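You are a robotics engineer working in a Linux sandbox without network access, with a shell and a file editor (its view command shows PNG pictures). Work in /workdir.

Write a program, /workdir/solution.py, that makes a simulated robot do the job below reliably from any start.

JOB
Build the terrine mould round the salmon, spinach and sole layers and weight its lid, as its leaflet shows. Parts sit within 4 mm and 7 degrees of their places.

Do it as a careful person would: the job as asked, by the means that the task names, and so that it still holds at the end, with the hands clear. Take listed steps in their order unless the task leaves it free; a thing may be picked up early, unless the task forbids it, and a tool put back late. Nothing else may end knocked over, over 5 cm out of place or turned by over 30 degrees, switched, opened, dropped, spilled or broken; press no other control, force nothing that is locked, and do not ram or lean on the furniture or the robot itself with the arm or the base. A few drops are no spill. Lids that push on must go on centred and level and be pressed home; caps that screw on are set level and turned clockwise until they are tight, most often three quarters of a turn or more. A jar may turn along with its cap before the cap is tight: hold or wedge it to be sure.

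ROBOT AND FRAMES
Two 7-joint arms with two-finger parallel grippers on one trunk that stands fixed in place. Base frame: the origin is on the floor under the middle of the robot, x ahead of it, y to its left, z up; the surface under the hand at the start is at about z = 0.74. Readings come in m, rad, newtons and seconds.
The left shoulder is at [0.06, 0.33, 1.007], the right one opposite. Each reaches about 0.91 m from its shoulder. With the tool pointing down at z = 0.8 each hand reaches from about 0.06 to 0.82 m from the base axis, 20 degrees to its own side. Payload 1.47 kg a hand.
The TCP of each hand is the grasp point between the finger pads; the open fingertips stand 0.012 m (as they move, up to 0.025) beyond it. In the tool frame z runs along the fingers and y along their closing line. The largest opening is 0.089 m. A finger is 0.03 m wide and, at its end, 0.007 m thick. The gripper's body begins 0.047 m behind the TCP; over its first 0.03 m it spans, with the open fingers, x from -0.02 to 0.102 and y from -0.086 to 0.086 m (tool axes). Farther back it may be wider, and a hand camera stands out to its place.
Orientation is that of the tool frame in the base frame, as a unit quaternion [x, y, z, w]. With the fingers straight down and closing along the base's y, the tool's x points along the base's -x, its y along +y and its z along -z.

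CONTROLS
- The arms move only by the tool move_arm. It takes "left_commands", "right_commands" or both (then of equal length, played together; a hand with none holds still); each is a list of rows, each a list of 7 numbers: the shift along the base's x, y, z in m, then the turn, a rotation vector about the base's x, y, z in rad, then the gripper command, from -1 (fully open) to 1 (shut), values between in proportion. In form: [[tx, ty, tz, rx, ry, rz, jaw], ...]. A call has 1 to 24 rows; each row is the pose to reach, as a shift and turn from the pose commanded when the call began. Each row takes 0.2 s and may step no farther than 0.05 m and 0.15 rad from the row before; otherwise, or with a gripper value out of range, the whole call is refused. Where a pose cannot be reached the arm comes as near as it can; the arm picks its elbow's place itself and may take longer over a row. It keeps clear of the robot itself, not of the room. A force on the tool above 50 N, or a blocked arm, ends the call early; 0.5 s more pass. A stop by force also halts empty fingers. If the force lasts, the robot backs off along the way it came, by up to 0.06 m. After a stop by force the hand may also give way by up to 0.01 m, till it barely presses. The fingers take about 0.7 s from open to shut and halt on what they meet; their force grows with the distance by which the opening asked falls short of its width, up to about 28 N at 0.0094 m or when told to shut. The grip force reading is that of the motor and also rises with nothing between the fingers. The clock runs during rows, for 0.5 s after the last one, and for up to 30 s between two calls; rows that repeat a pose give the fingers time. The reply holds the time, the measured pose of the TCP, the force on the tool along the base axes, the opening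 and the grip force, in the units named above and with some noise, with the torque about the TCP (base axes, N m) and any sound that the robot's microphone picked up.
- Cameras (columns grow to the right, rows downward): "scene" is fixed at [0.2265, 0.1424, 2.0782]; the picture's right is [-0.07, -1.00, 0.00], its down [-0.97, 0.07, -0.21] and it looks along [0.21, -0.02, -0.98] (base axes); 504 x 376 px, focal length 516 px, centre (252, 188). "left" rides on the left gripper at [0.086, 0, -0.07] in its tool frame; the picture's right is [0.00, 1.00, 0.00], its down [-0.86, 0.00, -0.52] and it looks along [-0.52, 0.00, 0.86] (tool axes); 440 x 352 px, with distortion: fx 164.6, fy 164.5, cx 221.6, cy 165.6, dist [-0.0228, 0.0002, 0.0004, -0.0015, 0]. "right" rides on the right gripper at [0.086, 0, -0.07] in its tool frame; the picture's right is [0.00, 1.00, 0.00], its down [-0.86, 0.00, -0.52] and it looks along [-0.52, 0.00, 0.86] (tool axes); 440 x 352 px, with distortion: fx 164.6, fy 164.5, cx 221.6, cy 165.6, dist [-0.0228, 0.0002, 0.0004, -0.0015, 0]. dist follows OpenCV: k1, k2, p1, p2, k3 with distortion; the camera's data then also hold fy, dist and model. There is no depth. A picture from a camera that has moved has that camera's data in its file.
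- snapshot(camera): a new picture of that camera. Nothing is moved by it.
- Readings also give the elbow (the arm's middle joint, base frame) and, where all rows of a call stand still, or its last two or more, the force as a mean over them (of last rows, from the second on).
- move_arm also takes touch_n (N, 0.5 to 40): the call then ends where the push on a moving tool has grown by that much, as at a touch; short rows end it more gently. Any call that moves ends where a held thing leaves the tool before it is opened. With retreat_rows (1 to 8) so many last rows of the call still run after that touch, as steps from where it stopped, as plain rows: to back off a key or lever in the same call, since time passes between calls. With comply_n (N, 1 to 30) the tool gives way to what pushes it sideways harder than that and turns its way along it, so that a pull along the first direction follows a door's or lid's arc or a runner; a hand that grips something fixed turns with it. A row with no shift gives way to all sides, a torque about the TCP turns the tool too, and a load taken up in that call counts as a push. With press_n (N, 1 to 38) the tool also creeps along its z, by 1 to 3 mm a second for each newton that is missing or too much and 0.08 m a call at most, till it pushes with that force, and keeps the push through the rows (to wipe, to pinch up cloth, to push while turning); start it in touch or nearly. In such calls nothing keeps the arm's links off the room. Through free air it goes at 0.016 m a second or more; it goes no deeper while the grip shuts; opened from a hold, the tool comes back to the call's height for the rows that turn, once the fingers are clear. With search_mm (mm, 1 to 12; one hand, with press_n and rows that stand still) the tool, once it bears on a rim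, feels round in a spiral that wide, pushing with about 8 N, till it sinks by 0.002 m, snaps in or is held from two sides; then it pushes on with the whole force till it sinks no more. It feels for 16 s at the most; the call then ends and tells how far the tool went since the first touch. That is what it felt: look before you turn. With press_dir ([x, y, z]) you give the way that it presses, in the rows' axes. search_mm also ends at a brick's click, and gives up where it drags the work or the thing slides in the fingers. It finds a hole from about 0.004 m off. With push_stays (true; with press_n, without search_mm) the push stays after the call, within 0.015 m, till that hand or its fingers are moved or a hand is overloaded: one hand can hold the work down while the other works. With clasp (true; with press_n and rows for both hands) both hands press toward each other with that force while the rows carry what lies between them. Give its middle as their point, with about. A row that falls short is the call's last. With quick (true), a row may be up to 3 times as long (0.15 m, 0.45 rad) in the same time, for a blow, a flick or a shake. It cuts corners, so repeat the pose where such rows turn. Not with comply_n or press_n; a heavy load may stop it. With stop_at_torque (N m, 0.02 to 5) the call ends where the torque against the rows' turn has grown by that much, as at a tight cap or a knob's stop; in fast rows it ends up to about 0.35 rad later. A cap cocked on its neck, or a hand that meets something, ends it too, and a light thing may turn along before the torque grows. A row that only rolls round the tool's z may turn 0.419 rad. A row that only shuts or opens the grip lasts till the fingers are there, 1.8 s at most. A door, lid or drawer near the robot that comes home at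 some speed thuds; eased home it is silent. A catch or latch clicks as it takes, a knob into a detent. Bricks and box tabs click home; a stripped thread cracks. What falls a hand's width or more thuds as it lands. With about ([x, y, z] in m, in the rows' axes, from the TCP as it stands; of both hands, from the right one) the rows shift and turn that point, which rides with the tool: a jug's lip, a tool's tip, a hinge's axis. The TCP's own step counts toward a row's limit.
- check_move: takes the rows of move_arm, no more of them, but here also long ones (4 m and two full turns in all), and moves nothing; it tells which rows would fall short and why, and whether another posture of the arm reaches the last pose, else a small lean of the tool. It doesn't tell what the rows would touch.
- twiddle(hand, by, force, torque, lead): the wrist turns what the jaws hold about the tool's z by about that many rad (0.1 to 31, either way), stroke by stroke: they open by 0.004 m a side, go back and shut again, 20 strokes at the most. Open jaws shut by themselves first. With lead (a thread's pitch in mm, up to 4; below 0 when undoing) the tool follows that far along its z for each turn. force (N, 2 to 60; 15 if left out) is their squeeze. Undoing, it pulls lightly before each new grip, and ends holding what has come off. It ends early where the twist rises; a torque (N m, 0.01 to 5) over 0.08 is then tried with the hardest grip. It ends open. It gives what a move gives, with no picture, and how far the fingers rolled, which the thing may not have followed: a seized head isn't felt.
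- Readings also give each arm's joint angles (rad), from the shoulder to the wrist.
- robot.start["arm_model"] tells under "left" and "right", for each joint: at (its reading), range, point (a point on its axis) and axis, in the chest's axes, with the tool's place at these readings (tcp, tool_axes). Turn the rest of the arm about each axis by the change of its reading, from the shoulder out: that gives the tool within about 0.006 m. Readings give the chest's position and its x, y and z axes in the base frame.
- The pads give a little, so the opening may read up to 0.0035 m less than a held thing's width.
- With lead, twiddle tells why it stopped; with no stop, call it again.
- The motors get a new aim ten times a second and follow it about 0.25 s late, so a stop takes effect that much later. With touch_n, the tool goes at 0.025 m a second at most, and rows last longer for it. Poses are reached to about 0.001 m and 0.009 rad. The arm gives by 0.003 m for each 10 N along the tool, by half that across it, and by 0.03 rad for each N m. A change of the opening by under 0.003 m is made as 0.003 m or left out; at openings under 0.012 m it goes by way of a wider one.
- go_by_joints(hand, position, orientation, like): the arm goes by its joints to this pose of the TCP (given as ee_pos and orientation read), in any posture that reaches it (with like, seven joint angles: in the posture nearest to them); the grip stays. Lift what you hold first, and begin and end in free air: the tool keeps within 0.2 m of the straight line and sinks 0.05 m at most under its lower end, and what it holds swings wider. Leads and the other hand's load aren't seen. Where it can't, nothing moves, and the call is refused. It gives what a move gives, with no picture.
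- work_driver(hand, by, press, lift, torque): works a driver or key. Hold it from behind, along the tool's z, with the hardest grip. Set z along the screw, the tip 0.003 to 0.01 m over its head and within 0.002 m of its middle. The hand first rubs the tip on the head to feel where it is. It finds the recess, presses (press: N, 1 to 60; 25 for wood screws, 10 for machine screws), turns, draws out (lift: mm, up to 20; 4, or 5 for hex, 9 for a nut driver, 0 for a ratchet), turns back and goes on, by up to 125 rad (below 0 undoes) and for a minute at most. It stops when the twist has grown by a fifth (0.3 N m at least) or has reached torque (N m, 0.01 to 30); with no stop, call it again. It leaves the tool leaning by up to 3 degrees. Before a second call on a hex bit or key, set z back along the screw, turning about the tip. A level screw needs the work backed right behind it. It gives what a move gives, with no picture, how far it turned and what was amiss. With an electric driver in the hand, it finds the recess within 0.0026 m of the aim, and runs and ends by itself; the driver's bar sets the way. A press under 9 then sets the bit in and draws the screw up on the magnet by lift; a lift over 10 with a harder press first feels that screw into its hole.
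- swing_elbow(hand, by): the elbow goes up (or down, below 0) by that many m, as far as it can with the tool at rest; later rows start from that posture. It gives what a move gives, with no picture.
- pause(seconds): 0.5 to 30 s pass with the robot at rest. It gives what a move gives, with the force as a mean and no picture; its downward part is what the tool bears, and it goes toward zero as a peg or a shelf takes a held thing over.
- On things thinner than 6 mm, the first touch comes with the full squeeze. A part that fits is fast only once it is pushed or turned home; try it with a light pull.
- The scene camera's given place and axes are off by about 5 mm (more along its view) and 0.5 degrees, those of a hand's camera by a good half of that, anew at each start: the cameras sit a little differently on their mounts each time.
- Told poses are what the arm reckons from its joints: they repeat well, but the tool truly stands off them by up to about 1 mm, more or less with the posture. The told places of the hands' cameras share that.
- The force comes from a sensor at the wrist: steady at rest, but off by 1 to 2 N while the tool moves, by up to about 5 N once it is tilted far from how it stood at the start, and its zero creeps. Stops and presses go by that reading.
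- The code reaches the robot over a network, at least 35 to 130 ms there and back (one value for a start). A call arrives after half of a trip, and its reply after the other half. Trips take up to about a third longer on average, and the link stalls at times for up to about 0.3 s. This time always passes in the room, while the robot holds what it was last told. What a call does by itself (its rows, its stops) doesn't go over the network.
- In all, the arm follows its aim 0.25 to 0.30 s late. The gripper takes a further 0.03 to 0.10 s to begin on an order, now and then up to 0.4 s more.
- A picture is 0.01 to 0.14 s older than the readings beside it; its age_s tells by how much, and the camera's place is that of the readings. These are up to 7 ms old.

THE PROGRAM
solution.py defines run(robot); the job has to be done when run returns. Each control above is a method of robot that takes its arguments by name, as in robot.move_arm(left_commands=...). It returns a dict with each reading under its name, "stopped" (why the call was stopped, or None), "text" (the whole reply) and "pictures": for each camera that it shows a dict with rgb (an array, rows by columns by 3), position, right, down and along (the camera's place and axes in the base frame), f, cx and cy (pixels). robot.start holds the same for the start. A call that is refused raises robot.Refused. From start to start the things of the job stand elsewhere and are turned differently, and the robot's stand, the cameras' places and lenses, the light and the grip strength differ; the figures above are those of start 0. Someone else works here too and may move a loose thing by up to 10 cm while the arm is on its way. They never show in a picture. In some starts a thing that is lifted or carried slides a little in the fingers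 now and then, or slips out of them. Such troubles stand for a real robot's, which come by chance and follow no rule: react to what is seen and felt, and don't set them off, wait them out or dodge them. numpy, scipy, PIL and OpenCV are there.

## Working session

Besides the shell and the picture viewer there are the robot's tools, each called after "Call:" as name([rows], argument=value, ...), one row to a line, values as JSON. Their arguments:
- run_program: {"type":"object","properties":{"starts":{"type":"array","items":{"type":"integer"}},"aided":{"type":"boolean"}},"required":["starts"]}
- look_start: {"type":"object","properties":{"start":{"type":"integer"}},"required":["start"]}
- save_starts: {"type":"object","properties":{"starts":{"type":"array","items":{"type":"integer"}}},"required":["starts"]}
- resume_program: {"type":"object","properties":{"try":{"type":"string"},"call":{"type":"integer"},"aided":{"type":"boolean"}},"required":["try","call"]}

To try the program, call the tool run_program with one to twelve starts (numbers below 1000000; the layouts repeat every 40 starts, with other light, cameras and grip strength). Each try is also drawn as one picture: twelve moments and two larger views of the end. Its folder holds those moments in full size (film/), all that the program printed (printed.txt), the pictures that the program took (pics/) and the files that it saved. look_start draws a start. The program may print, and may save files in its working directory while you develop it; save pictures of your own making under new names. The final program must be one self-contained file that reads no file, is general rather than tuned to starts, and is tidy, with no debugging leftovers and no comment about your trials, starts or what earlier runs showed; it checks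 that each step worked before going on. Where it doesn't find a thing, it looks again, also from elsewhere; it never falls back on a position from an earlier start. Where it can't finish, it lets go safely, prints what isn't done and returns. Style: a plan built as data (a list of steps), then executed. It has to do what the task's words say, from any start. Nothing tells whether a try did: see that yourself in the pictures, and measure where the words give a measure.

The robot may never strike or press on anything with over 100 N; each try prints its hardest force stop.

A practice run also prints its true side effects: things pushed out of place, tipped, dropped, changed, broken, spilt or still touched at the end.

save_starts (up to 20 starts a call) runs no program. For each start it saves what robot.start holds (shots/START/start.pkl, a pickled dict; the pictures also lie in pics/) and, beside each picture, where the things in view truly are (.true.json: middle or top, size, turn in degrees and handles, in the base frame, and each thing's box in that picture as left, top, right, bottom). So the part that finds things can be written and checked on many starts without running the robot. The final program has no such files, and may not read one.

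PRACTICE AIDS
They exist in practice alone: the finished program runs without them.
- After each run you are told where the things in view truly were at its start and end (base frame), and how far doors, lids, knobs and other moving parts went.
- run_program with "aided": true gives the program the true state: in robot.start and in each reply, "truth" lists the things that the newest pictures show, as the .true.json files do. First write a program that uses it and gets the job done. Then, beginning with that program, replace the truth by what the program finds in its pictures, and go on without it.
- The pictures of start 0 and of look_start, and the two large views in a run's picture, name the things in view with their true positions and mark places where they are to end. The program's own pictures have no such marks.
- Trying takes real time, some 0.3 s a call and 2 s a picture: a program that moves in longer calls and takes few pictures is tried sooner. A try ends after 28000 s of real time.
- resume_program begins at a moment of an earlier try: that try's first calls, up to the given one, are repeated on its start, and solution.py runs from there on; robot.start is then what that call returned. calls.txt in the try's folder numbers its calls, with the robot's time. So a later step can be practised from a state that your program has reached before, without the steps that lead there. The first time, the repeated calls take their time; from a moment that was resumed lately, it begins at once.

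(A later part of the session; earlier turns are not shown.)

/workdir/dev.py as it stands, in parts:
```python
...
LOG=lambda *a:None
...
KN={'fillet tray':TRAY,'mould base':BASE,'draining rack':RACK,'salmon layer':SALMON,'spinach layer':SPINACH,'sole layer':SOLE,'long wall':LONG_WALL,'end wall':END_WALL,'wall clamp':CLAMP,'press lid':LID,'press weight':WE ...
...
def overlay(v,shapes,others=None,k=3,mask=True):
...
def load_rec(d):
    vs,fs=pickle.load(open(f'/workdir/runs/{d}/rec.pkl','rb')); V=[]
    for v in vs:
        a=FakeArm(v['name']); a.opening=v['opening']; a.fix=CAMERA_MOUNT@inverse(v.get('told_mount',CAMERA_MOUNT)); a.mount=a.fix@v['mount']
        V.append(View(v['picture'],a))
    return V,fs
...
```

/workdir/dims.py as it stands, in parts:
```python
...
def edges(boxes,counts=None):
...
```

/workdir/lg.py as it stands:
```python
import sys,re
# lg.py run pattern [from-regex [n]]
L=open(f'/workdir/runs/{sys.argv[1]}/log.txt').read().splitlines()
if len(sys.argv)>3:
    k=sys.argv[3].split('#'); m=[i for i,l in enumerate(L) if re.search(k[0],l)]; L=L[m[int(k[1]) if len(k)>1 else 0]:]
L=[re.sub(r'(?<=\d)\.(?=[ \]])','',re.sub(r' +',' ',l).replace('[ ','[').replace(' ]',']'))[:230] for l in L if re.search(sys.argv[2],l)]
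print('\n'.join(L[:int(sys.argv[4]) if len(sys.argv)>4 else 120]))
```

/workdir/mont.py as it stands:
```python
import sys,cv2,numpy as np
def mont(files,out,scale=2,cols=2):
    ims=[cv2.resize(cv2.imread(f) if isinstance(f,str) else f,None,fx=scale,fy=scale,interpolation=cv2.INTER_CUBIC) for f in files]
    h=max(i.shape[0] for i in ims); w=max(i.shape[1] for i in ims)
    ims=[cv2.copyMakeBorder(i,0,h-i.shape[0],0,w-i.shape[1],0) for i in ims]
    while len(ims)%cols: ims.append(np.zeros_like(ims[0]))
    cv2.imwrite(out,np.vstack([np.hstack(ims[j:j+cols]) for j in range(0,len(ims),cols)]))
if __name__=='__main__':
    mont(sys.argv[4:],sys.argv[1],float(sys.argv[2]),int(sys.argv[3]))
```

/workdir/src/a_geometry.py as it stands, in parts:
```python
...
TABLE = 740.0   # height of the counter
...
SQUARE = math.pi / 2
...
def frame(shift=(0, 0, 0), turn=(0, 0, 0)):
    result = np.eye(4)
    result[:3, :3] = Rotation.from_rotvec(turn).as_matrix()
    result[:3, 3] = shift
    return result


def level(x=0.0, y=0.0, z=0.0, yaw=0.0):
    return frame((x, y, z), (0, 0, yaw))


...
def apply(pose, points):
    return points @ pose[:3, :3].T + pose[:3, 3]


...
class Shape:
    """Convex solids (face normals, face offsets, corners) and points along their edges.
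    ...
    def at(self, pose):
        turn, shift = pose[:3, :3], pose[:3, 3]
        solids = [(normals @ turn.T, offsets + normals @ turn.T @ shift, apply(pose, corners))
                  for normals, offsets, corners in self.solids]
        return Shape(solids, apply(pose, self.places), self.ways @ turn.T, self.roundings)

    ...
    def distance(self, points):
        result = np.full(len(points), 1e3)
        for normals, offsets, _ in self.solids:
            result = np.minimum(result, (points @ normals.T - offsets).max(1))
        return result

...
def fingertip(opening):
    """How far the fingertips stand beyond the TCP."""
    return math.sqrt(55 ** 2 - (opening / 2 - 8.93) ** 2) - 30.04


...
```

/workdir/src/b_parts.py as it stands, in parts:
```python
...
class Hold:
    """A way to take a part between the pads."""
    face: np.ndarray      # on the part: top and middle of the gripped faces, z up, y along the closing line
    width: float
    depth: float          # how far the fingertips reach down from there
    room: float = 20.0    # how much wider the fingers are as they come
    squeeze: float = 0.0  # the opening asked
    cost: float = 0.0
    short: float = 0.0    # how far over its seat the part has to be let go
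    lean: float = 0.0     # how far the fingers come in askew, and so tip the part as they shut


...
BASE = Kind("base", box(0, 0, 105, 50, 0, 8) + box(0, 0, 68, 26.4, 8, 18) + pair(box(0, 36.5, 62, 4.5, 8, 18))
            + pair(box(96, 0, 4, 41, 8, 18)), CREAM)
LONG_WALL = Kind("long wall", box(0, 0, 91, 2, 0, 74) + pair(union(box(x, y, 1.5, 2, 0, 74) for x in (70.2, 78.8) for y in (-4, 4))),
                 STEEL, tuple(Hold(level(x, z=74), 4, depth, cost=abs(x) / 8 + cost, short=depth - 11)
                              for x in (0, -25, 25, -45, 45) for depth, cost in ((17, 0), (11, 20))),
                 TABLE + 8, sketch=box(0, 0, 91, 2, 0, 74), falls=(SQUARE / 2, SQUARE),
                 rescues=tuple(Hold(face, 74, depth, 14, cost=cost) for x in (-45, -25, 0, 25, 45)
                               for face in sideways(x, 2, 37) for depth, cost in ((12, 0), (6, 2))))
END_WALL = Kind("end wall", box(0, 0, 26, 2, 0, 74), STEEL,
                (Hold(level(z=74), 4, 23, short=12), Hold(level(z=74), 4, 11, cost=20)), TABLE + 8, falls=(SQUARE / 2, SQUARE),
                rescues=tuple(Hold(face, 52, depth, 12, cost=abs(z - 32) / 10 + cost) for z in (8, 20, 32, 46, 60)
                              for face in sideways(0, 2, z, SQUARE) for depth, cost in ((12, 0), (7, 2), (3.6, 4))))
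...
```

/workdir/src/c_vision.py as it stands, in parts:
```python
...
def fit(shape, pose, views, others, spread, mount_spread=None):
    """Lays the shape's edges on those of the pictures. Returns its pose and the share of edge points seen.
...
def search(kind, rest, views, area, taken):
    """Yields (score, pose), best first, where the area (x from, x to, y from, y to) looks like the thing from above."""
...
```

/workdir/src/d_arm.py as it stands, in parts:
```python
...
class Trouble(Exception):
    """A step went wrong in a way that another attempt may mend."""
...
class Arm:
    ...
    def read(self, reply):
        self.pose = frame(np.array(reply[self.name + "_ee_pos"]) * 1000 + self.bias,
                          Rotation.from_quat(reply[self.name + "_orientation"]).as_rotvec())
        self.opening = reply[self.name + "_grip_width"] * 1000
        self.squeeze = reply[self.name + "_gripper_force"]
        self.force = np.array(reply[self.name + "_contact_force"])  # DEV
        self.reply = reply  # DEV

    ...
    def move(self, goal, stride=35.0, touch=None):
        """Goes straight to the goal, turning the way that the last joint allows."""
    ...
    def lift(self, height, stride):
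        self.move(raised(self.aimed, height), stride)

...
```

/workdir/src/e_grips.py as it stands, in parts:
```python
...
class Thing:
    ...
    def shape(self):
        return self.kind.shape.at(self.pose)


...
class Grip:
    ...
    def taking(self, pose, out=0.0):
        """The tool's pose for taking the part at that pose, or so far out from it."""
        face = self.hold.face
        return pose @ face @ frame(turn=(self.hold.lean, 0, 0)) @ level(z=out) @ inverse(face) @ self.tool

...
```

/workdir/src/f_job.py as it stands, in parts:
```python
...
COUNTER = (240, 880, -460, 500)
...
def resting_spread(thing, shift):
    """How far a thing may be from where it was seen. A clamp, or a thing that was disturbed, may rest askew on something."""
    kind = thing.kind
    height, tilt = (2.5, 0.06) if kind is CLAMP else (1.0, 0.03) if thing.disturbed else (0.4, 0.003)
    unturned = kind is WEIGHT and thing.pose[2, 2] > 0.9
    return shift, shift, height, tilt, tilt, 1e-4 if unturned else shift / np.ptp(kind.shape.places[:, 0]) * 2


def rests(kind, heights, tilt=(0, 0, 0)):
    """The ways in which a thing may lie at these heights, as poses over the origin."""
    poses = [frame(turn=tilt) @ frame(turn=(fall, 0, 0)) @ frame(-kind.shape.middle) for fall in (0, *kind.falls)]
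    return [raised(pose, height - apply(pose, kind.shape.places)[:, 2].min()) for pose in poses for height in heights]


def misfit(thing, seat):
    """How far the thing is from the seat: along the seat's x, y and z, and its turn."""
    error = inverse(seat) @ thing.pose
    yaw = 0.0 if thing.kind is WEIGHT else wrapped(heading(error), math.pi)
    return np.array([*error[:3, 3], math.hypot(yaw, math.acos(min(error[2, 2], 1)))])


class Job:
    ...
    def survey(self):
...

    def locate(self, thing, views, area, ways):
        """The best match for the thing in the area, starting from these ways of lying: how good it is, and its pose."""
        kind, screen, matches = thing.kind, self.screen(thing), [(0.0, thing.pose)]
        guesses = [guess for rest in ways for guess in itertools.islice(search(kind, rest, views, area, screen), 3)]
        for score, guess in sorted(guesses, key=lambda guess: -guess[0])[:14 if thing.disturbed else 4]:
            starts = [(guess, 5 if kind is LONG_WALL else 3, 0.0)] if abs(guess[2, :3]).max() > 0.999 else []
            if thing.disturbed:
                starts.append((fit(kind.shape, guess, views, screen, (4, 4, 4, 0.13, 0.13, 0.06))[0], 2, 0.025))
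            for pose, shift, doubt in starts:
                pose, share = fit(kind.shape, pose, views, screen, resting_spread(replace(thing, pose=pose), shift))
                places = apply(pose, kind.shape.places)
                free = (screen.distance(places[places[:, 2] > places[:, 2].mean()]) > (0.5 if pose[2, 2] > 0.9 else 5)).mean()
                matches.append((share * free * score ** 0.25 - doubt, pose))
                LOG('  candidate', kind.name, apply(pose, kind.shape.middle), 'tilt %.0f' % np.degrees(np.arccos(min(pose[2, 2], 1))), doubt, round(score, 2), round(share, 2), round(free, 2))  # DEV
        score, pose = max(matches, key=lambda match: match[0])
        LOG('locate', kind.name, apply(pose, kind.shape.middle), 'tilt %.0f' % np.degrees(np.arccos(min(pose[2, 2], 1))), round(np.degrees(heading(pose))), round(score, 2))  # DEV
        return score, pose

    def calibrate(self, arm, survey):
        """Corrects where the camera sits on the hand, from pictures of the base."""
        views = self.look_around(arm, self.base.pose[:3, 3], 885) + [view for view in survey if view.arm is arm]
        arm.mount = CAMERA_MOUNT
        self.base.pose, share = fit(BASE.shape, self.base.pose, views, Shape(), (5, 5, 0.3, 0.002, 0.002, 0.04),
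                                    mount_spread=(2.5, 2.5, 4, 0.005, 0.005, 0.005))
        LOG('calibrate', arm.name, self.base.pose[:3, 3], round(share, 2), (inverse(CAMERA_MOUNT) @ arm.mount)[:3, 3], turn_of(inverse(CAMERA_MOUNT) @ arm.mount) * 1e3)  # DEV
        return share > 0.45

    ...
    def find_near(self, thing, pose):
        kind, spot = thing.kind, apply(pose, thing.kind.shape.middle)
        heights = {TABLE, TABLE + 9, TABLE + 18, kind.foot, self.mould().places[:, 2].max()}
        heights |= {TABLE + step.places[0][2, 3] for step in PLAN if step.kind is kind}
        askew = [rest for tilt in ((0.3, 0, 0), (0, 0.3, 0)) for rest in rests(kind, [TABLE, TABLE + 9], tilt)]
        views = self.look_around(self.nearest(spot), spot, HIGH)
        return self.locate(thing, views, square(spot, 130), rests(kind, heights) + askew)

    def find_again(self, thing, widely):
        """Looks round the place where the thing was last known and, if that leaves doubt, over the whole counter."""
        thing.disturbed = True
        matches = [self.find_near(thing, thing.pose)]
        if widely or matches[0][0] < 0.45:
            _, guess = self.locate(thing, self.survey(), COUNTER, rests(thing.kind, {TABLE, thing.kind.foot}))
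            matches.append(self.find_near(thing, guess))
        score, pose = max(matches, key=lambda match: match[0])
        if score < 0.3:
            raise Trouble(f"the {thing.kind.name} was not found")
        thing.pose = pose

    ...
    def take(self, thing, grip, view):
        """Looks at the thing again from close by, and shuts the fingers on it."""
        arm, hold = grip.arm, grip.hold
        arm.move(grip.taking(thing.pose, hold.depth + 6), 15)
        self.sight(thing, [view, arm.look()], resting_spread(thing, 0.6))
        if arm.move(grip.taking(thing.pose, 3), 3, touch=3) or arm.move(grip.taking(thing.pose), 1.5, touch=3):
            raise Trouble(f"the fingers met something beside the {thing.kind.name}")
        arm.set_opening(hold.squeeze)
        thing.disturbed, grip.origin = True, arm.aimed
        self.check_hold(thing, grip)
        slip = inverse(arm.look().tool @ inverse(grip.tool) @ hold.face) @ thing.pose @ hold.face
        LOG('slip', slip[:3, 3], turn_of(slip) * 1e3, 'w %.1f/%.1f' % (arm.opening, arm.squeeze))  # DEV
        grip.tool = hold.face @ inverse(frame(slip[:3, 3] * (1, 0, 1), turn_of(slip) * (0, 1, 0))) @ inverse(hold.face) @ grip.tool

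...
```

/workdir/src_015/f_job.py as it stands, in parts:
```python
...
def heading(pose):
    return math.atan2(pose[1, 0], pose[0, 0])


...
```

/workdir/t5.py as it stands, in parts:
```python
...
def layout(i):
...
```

```bash
cd /workdir && python3 lg.py 018_start30 'CHOOSE|slip|move|joints|sight|locate|TROUBLE|REFUSED' 'CHOOSE end#2' 34; echo; python3 lg.py 018_start22 '.' 'CHOOSE end#3' 24 | grep -v look; echo; python3 lg.py 018_start22 'move|joints|REF|sight|slip' 'CHOOSE long#3' 40 | tail -n 28; python3 lg.py 018_start22 'candidate' 'INJECTED end' 22
```

```text
CHOOSE end wall [430 151.3 741] [-74.5 0 8] left cost 4.0 tilt 0 depth 3.6 lean 0.0 at [0 2 32]
CHOOSE end wall [430 151.3 741] [-74.5 0 8] right cost 1.0 tilt 0 depth 23 lean 0.0 at [0 0 74]
 move l 2 [579.6 -25.3 882.4] err [0.2 0 0.1] [0 0 0] F [0 0 -0.4] w 63.7/0.1 t 543.2 
 move l 4 [579.6 -25.3 944.9] err [-0.3 -0.3 0.4] [0 0 0] F [-0.1 -0.1 -0.4] w 63.7/0.1 t 544.7 
 joints l [486 224.1 945] err [-0.3 -0.7 0.1] q [0.3 -0.1 -0.1 2.2 0 1 -2] t 548.5 
 move l 5 [486 224.1 821.8] err [-0.1 0 -0.5] [-4 -1 -5] F [0.2 0 -0.4] w 63.7/0.2 t 550.2 
sight end wall [431.5 151 741.6] [1.5 -0.3 0.5] [2.1 7.5 8.9] 0.77
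 move l 3 [450.1 177 822.3] err [-0.1 -0 0.3] [2 -2 5] F [0 -0.1 -0.1] w 63.7/0.1 t 551.6 
 move l 5 [449.9 177.1 771.9] err [0.3 -0 0.5] [2 -2 5] F [-0.1 -0.1 -0.4] w 63.7/0.0 t 553.2 
sight end wall [431.4 151.1 743.1] [-0.1 0.1 1.6] [-2.8 12 -1.1] 0.69
 move l 3 [450.3 177.1 766.5] err [0 -0 -0.1] [-3 -7 -3] F [-0.2 -0.3 -0.4] w 63.7/0.2 t 554.6 
 move l 4 [450.3 177.1 763.5] err [-0.1 0 0.8] [-3 -7 -3] F [0.3 -0.2 -0.4] w 63.7/0.0 t 556.0 
 move l 2 [450.3 177.1 763.5] err [1.2 -0.2 4] [4 -3 -1] F [-1.5 0.6 7.7] w 0.0/20.0 t 557.9 
TROUBLE the end wall is not in the fingers
 move l 2 [451.5 176.9 767.5] err [0.4 -0.3 0] [3 -1 0] F [-0.1 -0.2 -0.7] w 64.0/0.1 t 559.9 
 move l 5 [451.2 177.1 792.5] err [-1.7 0.5 -3.8] [-4 4 0] F [-0.1 -0.4 -0.9] w 64.0/0.1 t 561.6 
 move l 3 [449.1 177.9 823.7] err [0.3 -0.5 -0.5] [2 1 0] F [0 -0.4 -0.9] w 64.0/0.2 t 562.8 
 move l 6 [449.1 177.9 945.5] err [0.1 -0.4 0.5] [0 0 0] F [0 -0.1 -0.6] w 64.0/0.1 t 564.7 
 joints l [360 460 1000] err [0.8 -1.7 -0.4] q [-0.2 -0.5 -0.1 2.4 -0.1 1.2 -2.5] t 567.0 
 move r 2 [359.3 -460.8 1000.1] err [0.5 0 0] [-2 1 0] F [0.4 0.5 -0.3] w 88.9/0.1 t 568.0 
 joints r [636.8 -1.6 945] err [-0.4 -2 0.5] q [0.3 0.8 0.3 1 -0.2 1.4 -2.4] t 571.2 
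 move r 17 [666.9 -63.8 945] err [-0.2 1.7 -0.2] [-1 2 7] F [0.4 0.8 -0.3] w 88.9/0.1 t 576.2 
 move r 17 [612.6 -46.6 945] err [0.2 -0.6 -0.4] [2 1 -1] F [0.4 0.6 -0.1] w 88.9/0.1 t 580.3 
 joints r [360 -460 1000] err [-0.2 -0.6 -0.4] q [-0.2 -0.5 -0.1 2.4 -0.1 1.2 -2.5] t 585.9 
 move l 2 [360.8 458.3 999.6] err [-0.8 0.9 0.5] [0 0 9] F [0 -0.2 -0.3] w 88.9/0.0 t 588.2 
 joints l [463.5 229.2 945] err [-0.7 0.2 -0.2] q [0.3 -0.2 -0 2.3 -0 1 -2.7] t 590.4 
 move l 16 [405.5 178.3 945] err [0.4 -1.2 -0.5] [1 2 -3] F [0.2 -0.2 -0.7] w 88.9/0.0 t 595.1 
 move l 17 [468.2 133.4 945] err [-0.4 -0.6 0.5] [-4 1 -3] F [0.4 -0.1 -0.6] w 88.9/0.0 t 599.3 
locate end wall [461.7 171.9 737.3] tilt 87 154 0.6
 joints l [360 460 1000] err [-0.1 -1 -0.6] q [-0.2 -0.5 -0.1 2.4 -0.1 1.2 -2.5] t 620.2 

CHOOSE end wall [503.2 325.1 759.3] [74.5 0 8] right cost 0.7 tilt 0 depth 23 lean 0.0 at [0 0 74]
 move l 2 [551.2 270.4 945.6] err [-0.1 -0 -0.1] [-1 1 -3] F [-0.7 -0.6 0] w 63.9/0.0 t 714.5 
 joints l [563.9 390.9 945] err [0.1 0.7 -0.5] q [-0.5 0.1 0.3 2.1 0.3 0.9 -2.6] t 719.4 
 move l 5 [563.9 390.9 832.4] err [-0.2 0.1 -0] [3 2 6] F [-0.1 -0.4 0.7] w 63.9/0.1 t 721.0 
 off [-0.3 0.2 0] [1 1 7]
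sight end wall [503.1 325.7 760] [-0.1 0.7 0.8] [-9 10.3 -20.2] 0.9
 move l 3 [529 365.6 832.6] err [0.3 0.2 0.7] [-1 -4 -6] F [-0.4 -0.5 0.5] w 63.9/0.1 t 722.4 
 move l 5 [527.1 368.5 785.1] err [0.3 0 0.3] [-1 -4 -6] F [0.1 -0.4 0.4] w 63.9/0.1 t 724.0 
 off [0.2 -0.1 0.5] [0 -3 -5]
sight end wall [503.1 325.8 760.6] [0 0 0.5] [-2.3 -2.1 -1.2] 0.72
 move l 5 [528.6 366.3 776] err [-0.6 -0.6 -0.1] [3 0 3] F [-0.1 -0.5 0.4] w 63.9/0.0 t 725.7 
 move l 4 [529 365.6 773.1] err [0.2 -0.2 -0.2] [3 0 3] F [-0.3 -0.5 0.3] w 63.9/0.1 t 727.1 
 move l 2 [529 365.6 773.1] err [0.3 0.7 0.8] [5 1 3] F [0.6 1 2.6] w 52.4/20.2 t 728.3 
 off [0.2 0.4 0.8] [4 1 4]
slip [0.4 -0 -0.8] [2.6 -3.8 -3.7] w 52.4/20.2
 move l 4 [529.1 365.9 793.7] err [-0.3 -0.9 -0.8] [2 1 1] F [-0.2 -0.8 0.2] w 11.3/3.6 t 730.0 stopped in row 4 (left hand): the held thing left the tool; the commanded pose is now the 
TROUBLE the left arm was stopped: stopped in row 4 (left hand): the held thing left the tool; the commanded pose is now the measured one
 move l 2 [528.8 365 792.9] err [0 -0.4 0.2] [-1 -3 0] F [-0.4 -0.6 0.3] w 64.4/0.1 t 731.4 
 move l 5 [525.2 370.6 817] err [0.1 -0.5 0] [-1 -3 0] F [-0.3 -0.4 0.4] w 64.4/0.0 t 733.0 
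 move l 3 [520 378.4 850.7] err [-0.3 0.1 0.5] [-1 -3 0] F [0.1 -0.2 0.5] w 64.4/0.1 t 734.2 
 move l 2 [520 378.4 850.7] err [-0.3 -0 0.5] [-1 -3 0] F [0 -0.2 0.5] w 88.8/0.0 t 735.4 

 move l 4 [402.1 191.1 784.7] err [0.2 -0.3 -0.3] [-3 0 -1] F [-0.2 -0.8 -1.3] w 74.1/21.1 t 409.8 heard: thud, thud
 move l 8 [402.1 191.1 945.3] err [-0.2 0.2 0.2] [-3 0 -1] F [-0.1 -0.3 -1.3] w 74.1/20.9 t 412.0 heard: thud, thud
 joints l [411.2 25.7 975.8] err [0.1 1 -0.1] q [1.7 -0.5 -1.1 2.5 0.4 0.5 -3] t 415.0 
 move r 2 [360.1 -460 999.8] err [0.4 0.4 0] [0 0 0] F [-0.5 0.3 0.8] w 24.4/0.0 t 416.4 
 joints r [442.4 -73.8 1043.8] err [0.4 0.6 0.4] q [0.9 -0.3 -0.6 2.3 0.7 0.9 0.1] t 420.1 
sight long wall [454.6 34 936.9] [-0.4 0.8 1.4] [-4.4 16.3 -9.8] 0.78
 move r 5 [446.6 -39.7 1012.3] err [0.4 -0.4 -0.7] [-3 5 2] F [-0.5 0.3 0.9] w 24.4/0.0 t 421.9 
sight long wall [454.5 34.1 937] [-0.1 0.1 0.1] [1.4 0.8 -0.7] 0.79
 move r 8 [448.3 -25.7 998.1] err [0.5 0.4 -0] [-4 4 3] F [-0.5 0.2 1.1] w 24.4/0.0 t 424.4 
 move r 3 [448.5 -23.6 995.9] err [-0.1 -0.4 0] [-4 4 3] F [-0.6 0.2 1.1] w 24.4/0.0 t 425.6 
 move r 2 [448.5 -23.6 995.9] err [-0.1 -0.5 -0.2] [5 -3 2] F [-0.2 0.1 1] w 3.9/19.2 t 426.8 
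slip [-0.1 0.5 -0.1] [-3.4 -1.4 -3.2] w 3.9/19.2
 move l 2 [411.4 26.6 975.6] err [-0.3 0.1 0.1] [2 -2 1] F [0.2 -0.4 0.2] w 86.5/0.0 t 428.1 
 move l 5 [415.9 43.8 993.2] err [-0.2 -0.7 -0.2] [2 -2 1] F [0 -0.8 0.5] w 86.5/0.0 t 429.7 
 move l 3 [422.1 67.9 1017.8] err [-0.2 0 -0.3] [2 -1 3] F [0 -0.6 0.4] w 86.5/0.1 t 430.9 
 joints l [360 460 1000] err [0.1 0.2 0] q [-0.2 -0.5 -0.1 2.4 -0.1 1.2 -2.5] t 433.8 
 REFUSED it found no way there; nothing moved
 move r 20 [602.9 13.2 982.3] err [0.6 0.5 -0.8] [-1 0 -8] F [-0.3 0.9 1.2] w 3.9/18.5 t 438.6 
 move r 3 [618.3 16.9 980.9] err [0.3 0.3 0.3] [0 1 -8] F [-0.5 0.6 1.1] w 3.9/19.2 t 439.8 
 move r 4 [618.3 16.9 1000.9] err [0.6 0.2 0.5] [0 4 -8] F [-0.5 0.5 -0.6] w 3.9/19.0 t 441.2 
 move r 2 [618.3 16.9 1005.7] err [0.5 0.5 -0.5] [-3 4 -8] F [-0.3 0.3 -0.7] w 3.9/19.0 t 442.2 
 move r 2 [618.3 16.9 1006.2] err [0.8 0.6 0.3] [0 4 -10] F [-0.5 0.2 -0.8] w 3.9/19.4 t 443.2 
 move r 8 [618.3 16.9 915.9] err [-0.3 0.5 0.6] [0 4 -10] F [-0.7 0.6 -0.4] w 3.9/19.5 t 445.4 
 move r 6 [621.2 13.9 898.1] err [0.4 -0.4 -0.1] [1 -7 -1] F [-0.3 0.6 -0.5] w 3.9/19.4 t 447.6 
 move r 3 [621.2 13.6 895.3] err [-0.4 0.7 -0.4] [-2 5 -1] F [-0.2 0.7 -0.3] w 3.9/18.5 t 449.2 
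 move r 11 [621.2 13.6 888.8] err [0.2 0.1 -0.2] [0 6 -1] F [-0.2 0.2 -0.4] w 3.9/19.0 t 452.0 
 move r 15 [621.2 13.6 847.3] err [-0.1 0.5 -0] [0 6 -1] F [-0.5 0.2 -0.1] w 3.9/19.1 t 455.6 
 move r 5 [618.7 14 847.8] err [0.2 0.1 0.6] [5 2 0] F [0 0.3 -0.1] w 3.9/18.6 t 457.6 
 candidate end wall [564.6 338.2 756.9] tilt 89 0.025 0.37 0.69 0.76
 candidate end wall [581.9 173 859] tilt 1 0.0 0.28 0.21 1.0
 candidate end wall [579.8 171.1 859.4] tilt 4 0.025 0.28 0.26 1.0
 candidate end wall [589.3 100.4 785.5] tilt 0 0.0 0.28 0.4 0.6
 candidate end wall [591.7 98.2 785.4] tilt 2 0.025 0.28 0.31 0.87
 candidate end wall [497.6 175.2 858.9] tilt 1 0.0 0.28 0.27 1.0
 candidate end wall [497.2 175.7 857.9] tilt 1 0.025 0.28 0.27 1.0
 candidate end wall [591.4 91.9 785.2] tilt 1 0.0 0.28 0.45 0.72
 candidate end wall [589 92.7 785.9] tilt 1 0.025 0.28 0.36 0.63
 candidate end wall [564.5 337.1 756.4] tilt 89 0.025 0.27 0.68 0.76
 candidate end wall [563.4 338.3 767.4] tilt 80 0.025 0.27 0.54 0.71
 candidate end wall [624.9 224.6 858.8] tilt 0 0.0 0.26 0.16 1.0
 candidate end wall [626 223.8 858.7] tilt 2 0.025 0.26 0.16 1.0
 candidate end wall [564.5 337.2 756.3] tilt 88 0.025 0.25 0.67 0.76
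 candidate end wall [496.8 328.5 785.2] tilt 1 0.0 0.24 0.2 0.74
 candidate end wall [496.8 329 785.8] tilt 2 0.025 0.24 0.21 0.74
 candidate end wall [550.6 326.5 785.8] tilt 0 0.0 0.24 0.24 0.74
 candidate end wall [552.8 324.4 785.3] tilt 5 0.025 0.24 0.25 1.0
 candidate end wall [545.4 331.6 777] tilt 0 0.0 0.24 0.28 0.96
 candidate end wall [545.5 329.4 777.5] tilt 2 0.025 0.24 0.29 0.99
 candidate end wall [549.8 327.4 784.7] tilt 1 0.0 0.23 0.21 0.69
 candidate end wall [549.9 327.6 783.1] tilt 2 0.025 0.23 0.19 0.69
```

```bash
cd /workdir && python3 lg.py 018_start22 'look |locate' 'INJECTED end' 24 | tr '\n' ';'; echo; python3 lg.py 018_start17 'look |locate' 'INJECTED long' 24 | tr '\n' ';'; python3 lg.py 018_start17 'candid' 'INJECTED long' 22; python3 lg.py 018_start22 'CHOOSE|slip|sight|locate|TROUBLE|REFUSED|INJ|INSP' 'CHOOSE end#3' 30
```

```text
 look 73 fit# 141; look 74 fit# 141; look 75 fit# 141; look 76 fit# 142; look 77 fit# 142; look 78 fit# 142;locate end wall [564.6 338.2 756.9] tilt 89 88 0.38; look 79 fit# 179; look 80 fit# 179; look 81 fit# 179; look 82 fit# 179; look 83 fit# 179; look 84 fit# 179;locate end wall [273.7 -382.6 742.6] tilt 87 0 0.43; look 85 fit# 217; look 86 fit# 217; look 87 fit# 217;locate end wall [373.9 -300.4 740.1] tilt 91 0 0.49; look 88 fit# 253; look 89 fit# 255; look 90 fit# 257; look 91 fit# 257; look 92 fit# 257; look 93 fit# 257;
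 look 36 fit# 64; look 37 fit# 64; look 38 fit# 64; look 39 fit# 65; look 40 fit# 65; look 41 fit# 65;locate long wall [562.3 263.8 793.8] tilt 0 90 0.28; look 42 fit# 106; look 43 fit# 106; look 44 fit# 106; look 45 fit# 106; look 46 fit# 106; look 47 fit# 106;locate long wall [299.7 -214.4 780.7] tilt 0 90 0.32; look 48 fit# 144; look 49 fit# 144; look 50 fit# 144;locate long wall [394.3 -316.9 780.7] tilt 34 177 0.3; look 51 fit# 182; look 52 fit# 184; look 53 fit# 186; look 54 fit# 186; look 55 fit# 187; look 56 fit# 188; candidate long wall [562.3 263.8 793.8] tilt 0 0.0 0.29 0.46 0.83
 candidate long wall [567.5 265.4 786.2] tilt 1 0.025 0.29 0.6 0.39
 candidate long wall [477.2 334.2 785] tilt 0 0.0 0.25 0.2 0.96
 candidate long wall [473.2 335 783.5] tilt 2 0.025 0.25 0.23 1.0
 candidate long wall [476.6 330.6 795.1] tilt 1 0.0 0.25 0.23 0.97
 candidate long wall [468.3 330.4 797.2] tilt 3 0.025 0.25 0.23 1.0
 candidate long wall [472.3 334.5 785.9] tilt 1 0.0 0.25 0.19 1.0
 candidate long wall [470.9 332.9 787.5] tilt 2 0.025 0.25 0.21 1.0
 candidate long wall [475.9 346.7 790.1] tilt 22 0.025 0.24 0.22 0.98
 candidate long wall [567.5 108.8 845.8] tilt 1 0.0 0.24 0.15 1.0
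 candidate long wall [567.5 109.4 842.9] tilt 1 0.025 0.24 0.18 1.0
 candidate long wall [336.4 308.9 745.1] tilt 92 0.0 0.23 0.13 0.87
 candidate long wall [334.3 309.4 744.6] tilt 102 0.025 0.23 0.18 0.95
 candidate long wall [562.2 274 793.8] tilt 2 0.0 0.23 0.41 0.84
 candidate long wall [564 275 790.2] tilt 5 0.025 0.23 0.35 0.69
 candidate long wall [331.2 291.8 844.6] tilt 1 0.0 0.22 0.14 1.0
 candidate long wall [330.7 295.6 843.1] tilt 0 0.025 0.22 0.14 1.0
 candidate long wall [502.3 165.2 785.1] tilt 1 0.0 0.22 0.19 1.0
 candidate long wall [505.7 161.6 781.3] tilt 6 0.025 0.22 0.32 1.0
 candidate long wall [503.6 164.8 785.7] tilt 2 0.0 0.22 0.25 1.0
 candidate long wall [505.1 162.5 787.8] tilt 4 0.025 0.22 0.25 1.0
 candidate long wall [525.7 130.7 754.5] tilt 92 0.0 0.22 0.22 0.82
CHOOSE end wall [503.2 325.1 759.3] [74.5 0 8] right cost 0.7 tilt 0 depth 23 lean 0.0 at [0 0 74]
sight end wall [503.1 325.7 760] [-0.1 0.7 0.8] [-9 10.3 -20.2] 0.9
sight end wall [503.1 325.8 760.6] [0 0 0.5] [-2.3 -2.1 -1.2] 0.72
slip [0.4 -0 -0.8] [2.6 -3.8 -3.7] w 52.4/20.2
TROUBLE the left arm was stopped: stopped in row 4 (left hand): the held thing left the tool; the commanded pose is now the measured one
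locate end wall [527.8 358.9 755.8] tilt 94 150 0.73
locate end wall [530 359.4 754.3] tilt 86 -31 0.52
locate end wall [527.4 358.8 755.8] tilt 93 150 0.71
CHOOSE end wall [509 327.1 758.2] [74.5 0 8] left cost 4.5 tilt 0 depth 7 lean 0.0 at [0 2 46]
CHOOSE end wall [509 327.1 758.2] [74.5 0 8] right cost 0.7 tilt 0 depth 23 lean 0.0 at [0 0 74]
sight end wall [509.3 328 758.7] [0.3 0.9 0.6] [-17.4 13.4 -14] 0.89
sight end wall [509.5 327.9 758.7] [0.2 -0.1 -0.1] [0 1.6 2.4] 0.58
slip [0.7 0 -0.3] [-3.1 -2.4 -2.7] w 52.4/20.7
sight end wall [429.4 37.6 935.6] [-0.9 0.5 0.2] [0.6 14.3 -6.3] 0.9
sight end wall [429.5 37.6 935.6] [0.1 -0 0] [0.2 3.1 -4.7] 0.87
slip [-0.1 0.1 0.2] [-1.4 2.3 2.9] w 3.9/18.6
INSPECT end wall 0.83 [1.1 -0.3 1 9.7] -2.0 1.13/0.58
```

```bash
cd /workdir && python3 - <<'E'
from dev import *
V,F=load_rec('018_start22')
P=level(373.9,-300.4,740.1,0)@frame(turn=(SQUARE,0,0))@level(z=-37)
ims=[overlay(V[k],[END_WALL.shape.at(P)],k=1,mask=False) for k in (85,86,87)]
V,F=load_rec('018_start17')
ims+=[V[k].image[:300,:,::-1].astype(np.uint8) for k in (39,40,41)]
mont(ims,'v/a.png',1.3,3)
E
```

```text
(no output)
```

View /workdir/v/a.png

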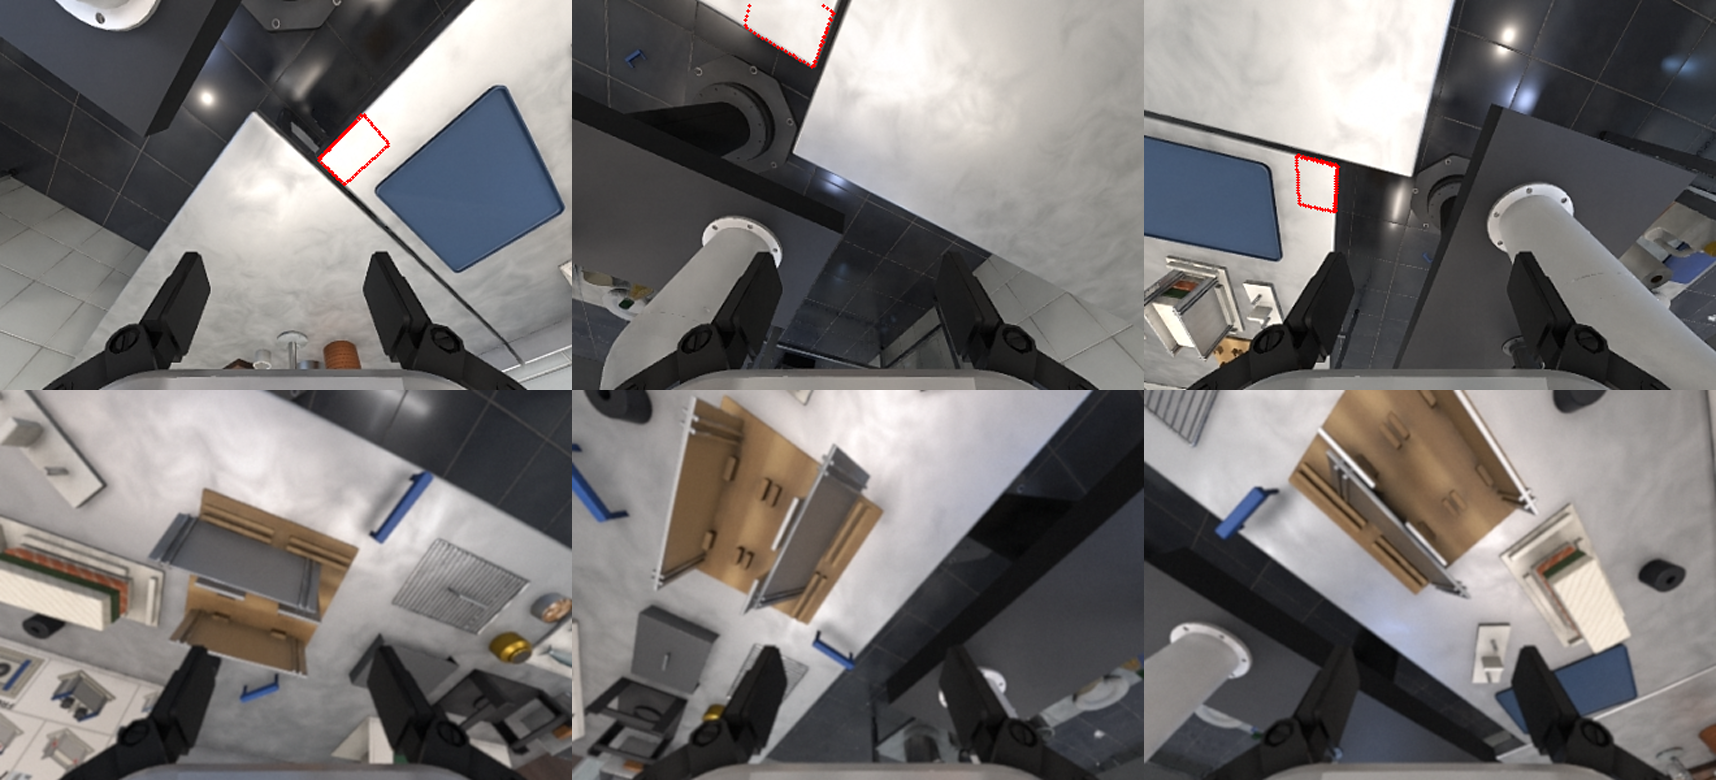

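```bash
cd /workdir && python3 - <<'E'
p='/workdir/src/f_job.py'; s=open(p).read()
def sub(a,b):
    global s
    assert s.count(a)==1,(a,s.count(a)); s=s.replace(a,b)
def block(a,b,new):
    global s
    i=s.index(a); j=s.index(b,i); s=s[:i]+new+s[j:]
block('    def locate(','    def calibrate','''    def locate(self, thing, views, area, ways):
        """The best match for the thing in the area, starting from these ways of lying: how good it is, and its pose."""
        kind, screen, best = thing.kind, self.screen(thing), (0.0, thing.pose)
        guesses = [guess for rest in ways for guess in itertools.islice(search(kind, rest, views, area, screen), 3)]
        for count, (score, guess) in enumerate(sorted(guesses, key=lambda guess: -guess[0])):
            if count >= (10 if thing.disturbed else 4) and best[0] > 0.45:
                break
            starts = [(guess, 5 if kind is LONG_WALL else 3, 0.0)] if abs(guess[2, :3]).max() > 0.999 else []
            if thing.disturbed:
                starts.append((fit(kind.shape, guess, views, screen, (4, 4, 4, 0.13, 0.13, 0.06))[0], 2, 0.025))
            for pose, shift, doubt in starts:
                pose, share = fit(kind.shape, pose, views, screen, resting_spread(replace(thing, pose=pose), shift))
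                merit = share * score ** 0.25 * plausibility(apply(pose, kind.shape.places), screen) - doubt
                best = max(best, (merit, pose), key=lambda match: match[0])
                LOG('  candidate', count, kind.name, apply(pose, kind.shape.middle), 'tilt %.0f' % np.degrees(np.arccos(min(pose[2, 2], 1))), doubt, round(score, 2), round(share, 2), round(merit, 2))  # DEV
        LOG('locate', kind.name, apply(best[1], kind.shape.middle), 'tilt %.0f' % np.degrees(np.arccos(min(best[1][2, 2], 1))), round(np.degrees(heading(best[1]))), round(best[0], 2))  # DEV
        return best

''')
sub('''def misfit(''','''def plausibility(places, others):
    """Falls from 1 as a thing sinks into the counter or into others, or, lying flat, borrows their edges."""
    heights = places[:, 2]
    free = others.distance(places[heights > heights.mean()]) > (5 if np.ptp(heights) < 10 else 0.5)
    return free.mean() / (1 + 0.1 * max(TABLE - 0.5 - heights.min(), 0))


def misfit(''')
block('        matches = [self.find_near(thing, thing.pose)]','        if score < 0.3','''        score, pose = self.find_near(thing, thing.pose)
        if widely or score < 0.42:
            _, guess = self.locate(thing, self.survey(), COUNTER, rests(thing.kind, [TABLE]))
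            far = self.find_near(thing, guess)
            score, pose = far if far[0] > score + 0.1 else (score, pose)
''')
sub('''        if arm.move(grip.taking(thing.pose, 3), 3, touch=3) or arm.move(grip.taking(thing.pose), 1.5, touch=3):
            raise Trouble(f"the fingers met something beside the {thing.kind.name}")
''','''        touched = arm.move(grip.taking(thing.pose, 3), 3, touch=3)
        if touched or not hold.feel and arm.move(grip.taking(thing.pose), 1.5, touch=3):
            raise Trouble(f"the fingers met something beside the {thing.kind.name}")
        if hold.feel and arm.move(grip.taking(thing.pose, -6), 0.6, touch=1.5):
            arm.lift(fingertip(hold.width) - fingertip(arm.opening), 1.5)
''')
open(p,'w').write(s)
p='/workdir/src/b_parts.py'; s=open(p).read()
sub('''    lean: float = 0.0 ''','''    feel: bool = False    # whether the fingertips go on down to what the part lies on
    lean: float = 0.0 ''')
sub("Hold(face, 74, depth, 14, cost=cost)","Hold(face, 74, depth, 14, cost=cost, feel=depth < 7)")
sub("Hold(face, 52, depth, 12, cost=abs(z - 32) / 10 + cost)","Hold(face, 52, depth, 10, cost=abs(z - 32) / 10 + cost, feel=depth < 8)")
open(p,'w').write(s)
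E
cat > d10.py <<'E'
import dev
from dev import *
import t5
dev.LOG=lambda *a: print(*a) if a[0]=='locate' or a[-1]>.3 else None
run=sys.argv[1]; V,F=load_rec(run); k=int(sys.argv[2]); f=F[int(sys.argv[3])]; kind={k.name:k for k in KN.values()}[sys.argv[4]]
job=Job.__new__(Job); thing=Thing(kind,level(*map(float,sys.argv[5:7]),800),None,True)
base=Thing(BASE,[t for t in t5.layout(int(run.split('start')[1])%40) if t.kind is BASE][0].pose,level()); job.things=[base,thing]
job.screen=lambda *a:Shape(f['others']); job.look_around=lambda *a:V[k:k+3]; job.nearest=lambda s:None
score,pose=job.find_near(thing,thing.pose)
mont([overlay(v,[kind.shape.at(pose)],k=1,mask=False) for v in V[k:k+3]],'v/a.png',1.3,3)
E
python3 d10.py 018_start17 39 66 'long wall' 420 235 & python3 d10.py 018_start22 85 218 'end wall' 374 -300; wait; python3 lg.py 018_start30 'look |locate' 'not in the fingers' 9
```

```text
  candidate 0 end wall [ 274.11 -384.87  740.75] tilt 88 0.0 0.34 0.57 0.35
  candidate 1 end wall [ 373.68 -300.5   740.72] tilt 91 0.0 0.31 0.62 0.39
  candidate 2 end wall [ 370.06 -304.82  749.96] tilt 90 0.0 0.28 0.43 0.31
locate end wall [ 373.68 -300.5   740.72] tilt 91 0 0.39
locate long wall [506.15 162.25 778.08] tilt 1 179 0.19
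 look 78 fit# 182
 look 79 fit# 182
 look 80 fit# 182
 look 81 fit# 183
 look 82 fit# 183
 look 83 fit# 183
locate end wall [461.7 171.9 737.3] tilt 87 154 0.6
```

```bash
cd /workdir && ls && wc -l src/*.py && cat build.py && cat x_inject.py
```

```text
ba.pkl
ba.py
build.py
d1.py
d10.py
d2.py
d3.py
d4.py
d5.pkl
d5.py
d6.pkl
d6.py
d7.py
d8.py
d9.py
dev.py
dims.py
dr.py
ev.py
explore_lib.py
ik.py
lg.py
mont.py
o1
o2
par1.pkl
par2.pkl
pics
q1.py
q10.py
q2.py
q3.py
q4.py
q5.py
q6.py
q7.py
q8.py
q9.py
runs
s1.py
shots
solution.py
src
src_015
src_016
start0
t1.py
t2.py
t3.py
t4.py
t5.py
t6.py
t7.py
t8.py
tab.py
v
x_drops.py
x_inject.py
  171 src/a_geometry.py
  102 src/b_parts.py
  212 src/c_vision.py
  135 src/d_arm.py
  140 src/e_grips.py
  448 src/f_job.py
   34 src/z_dev.py
 1242 total
import glob,sys
final=sys.argv[1:]==['final']
s=''.join(open(f).read() for f in sorted(glob.glob('/workdir/src/[a-y]_*.py')))
if final: s=''.join(l for l in s.splitlines(True) if not l.rstrip().endswith('# DEV'))
else:
    for f in sys.argv[1:]: s+='\n'+open(f).read()
    s+=open('/workdir/src/z_dev.py').read()
compile(s,'solution.py','exec')
open('/workdir/solution.py','w').write(s); print(len(s.splitlines()),'lines')
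_carry = Job.carry
_todo = [END_WALL, CLAMP, WEIGHT, LONG_WALL]
def carry2(self, thing, grip, goal):
    if thing.kind in _todo:
        _todo.remove(thing.kind); arm = grip.arm
        rng = np.random.default_rng(int(abs(thing.pose[0, 3]) * 1e3))
        arm.lift(20, 7); arm.lift(rng.uniform(65, 90) if thing.kind in (END_WALL, LONG_WALL) else rng.uniform(25, 50), 20)
        way = unit((np.array([500, 0]) - arm.pose[:2, 3])) * (rng.uniform(0, 70) if thing.kind is not CLAMP else 20)
        if thing.kind is LONG_WALL: way = np.array([-100, -30])
        turn = rng.choice([-1, 1]) * (0.7 if thing.kind is WEIGHT else 0.45)
        arm.move(level(*way) @ arm.aimed @ frame(turn=(turn, 0, 0)))
        arm.set_opening(arm.opening + 14); arm.lift(30, 15)
        LOG('INJECTED', thing.kind.name)
        raise Trouble('dev drop')
    _carry(self, thing, grip, goal)
Job.carry = carry2
```

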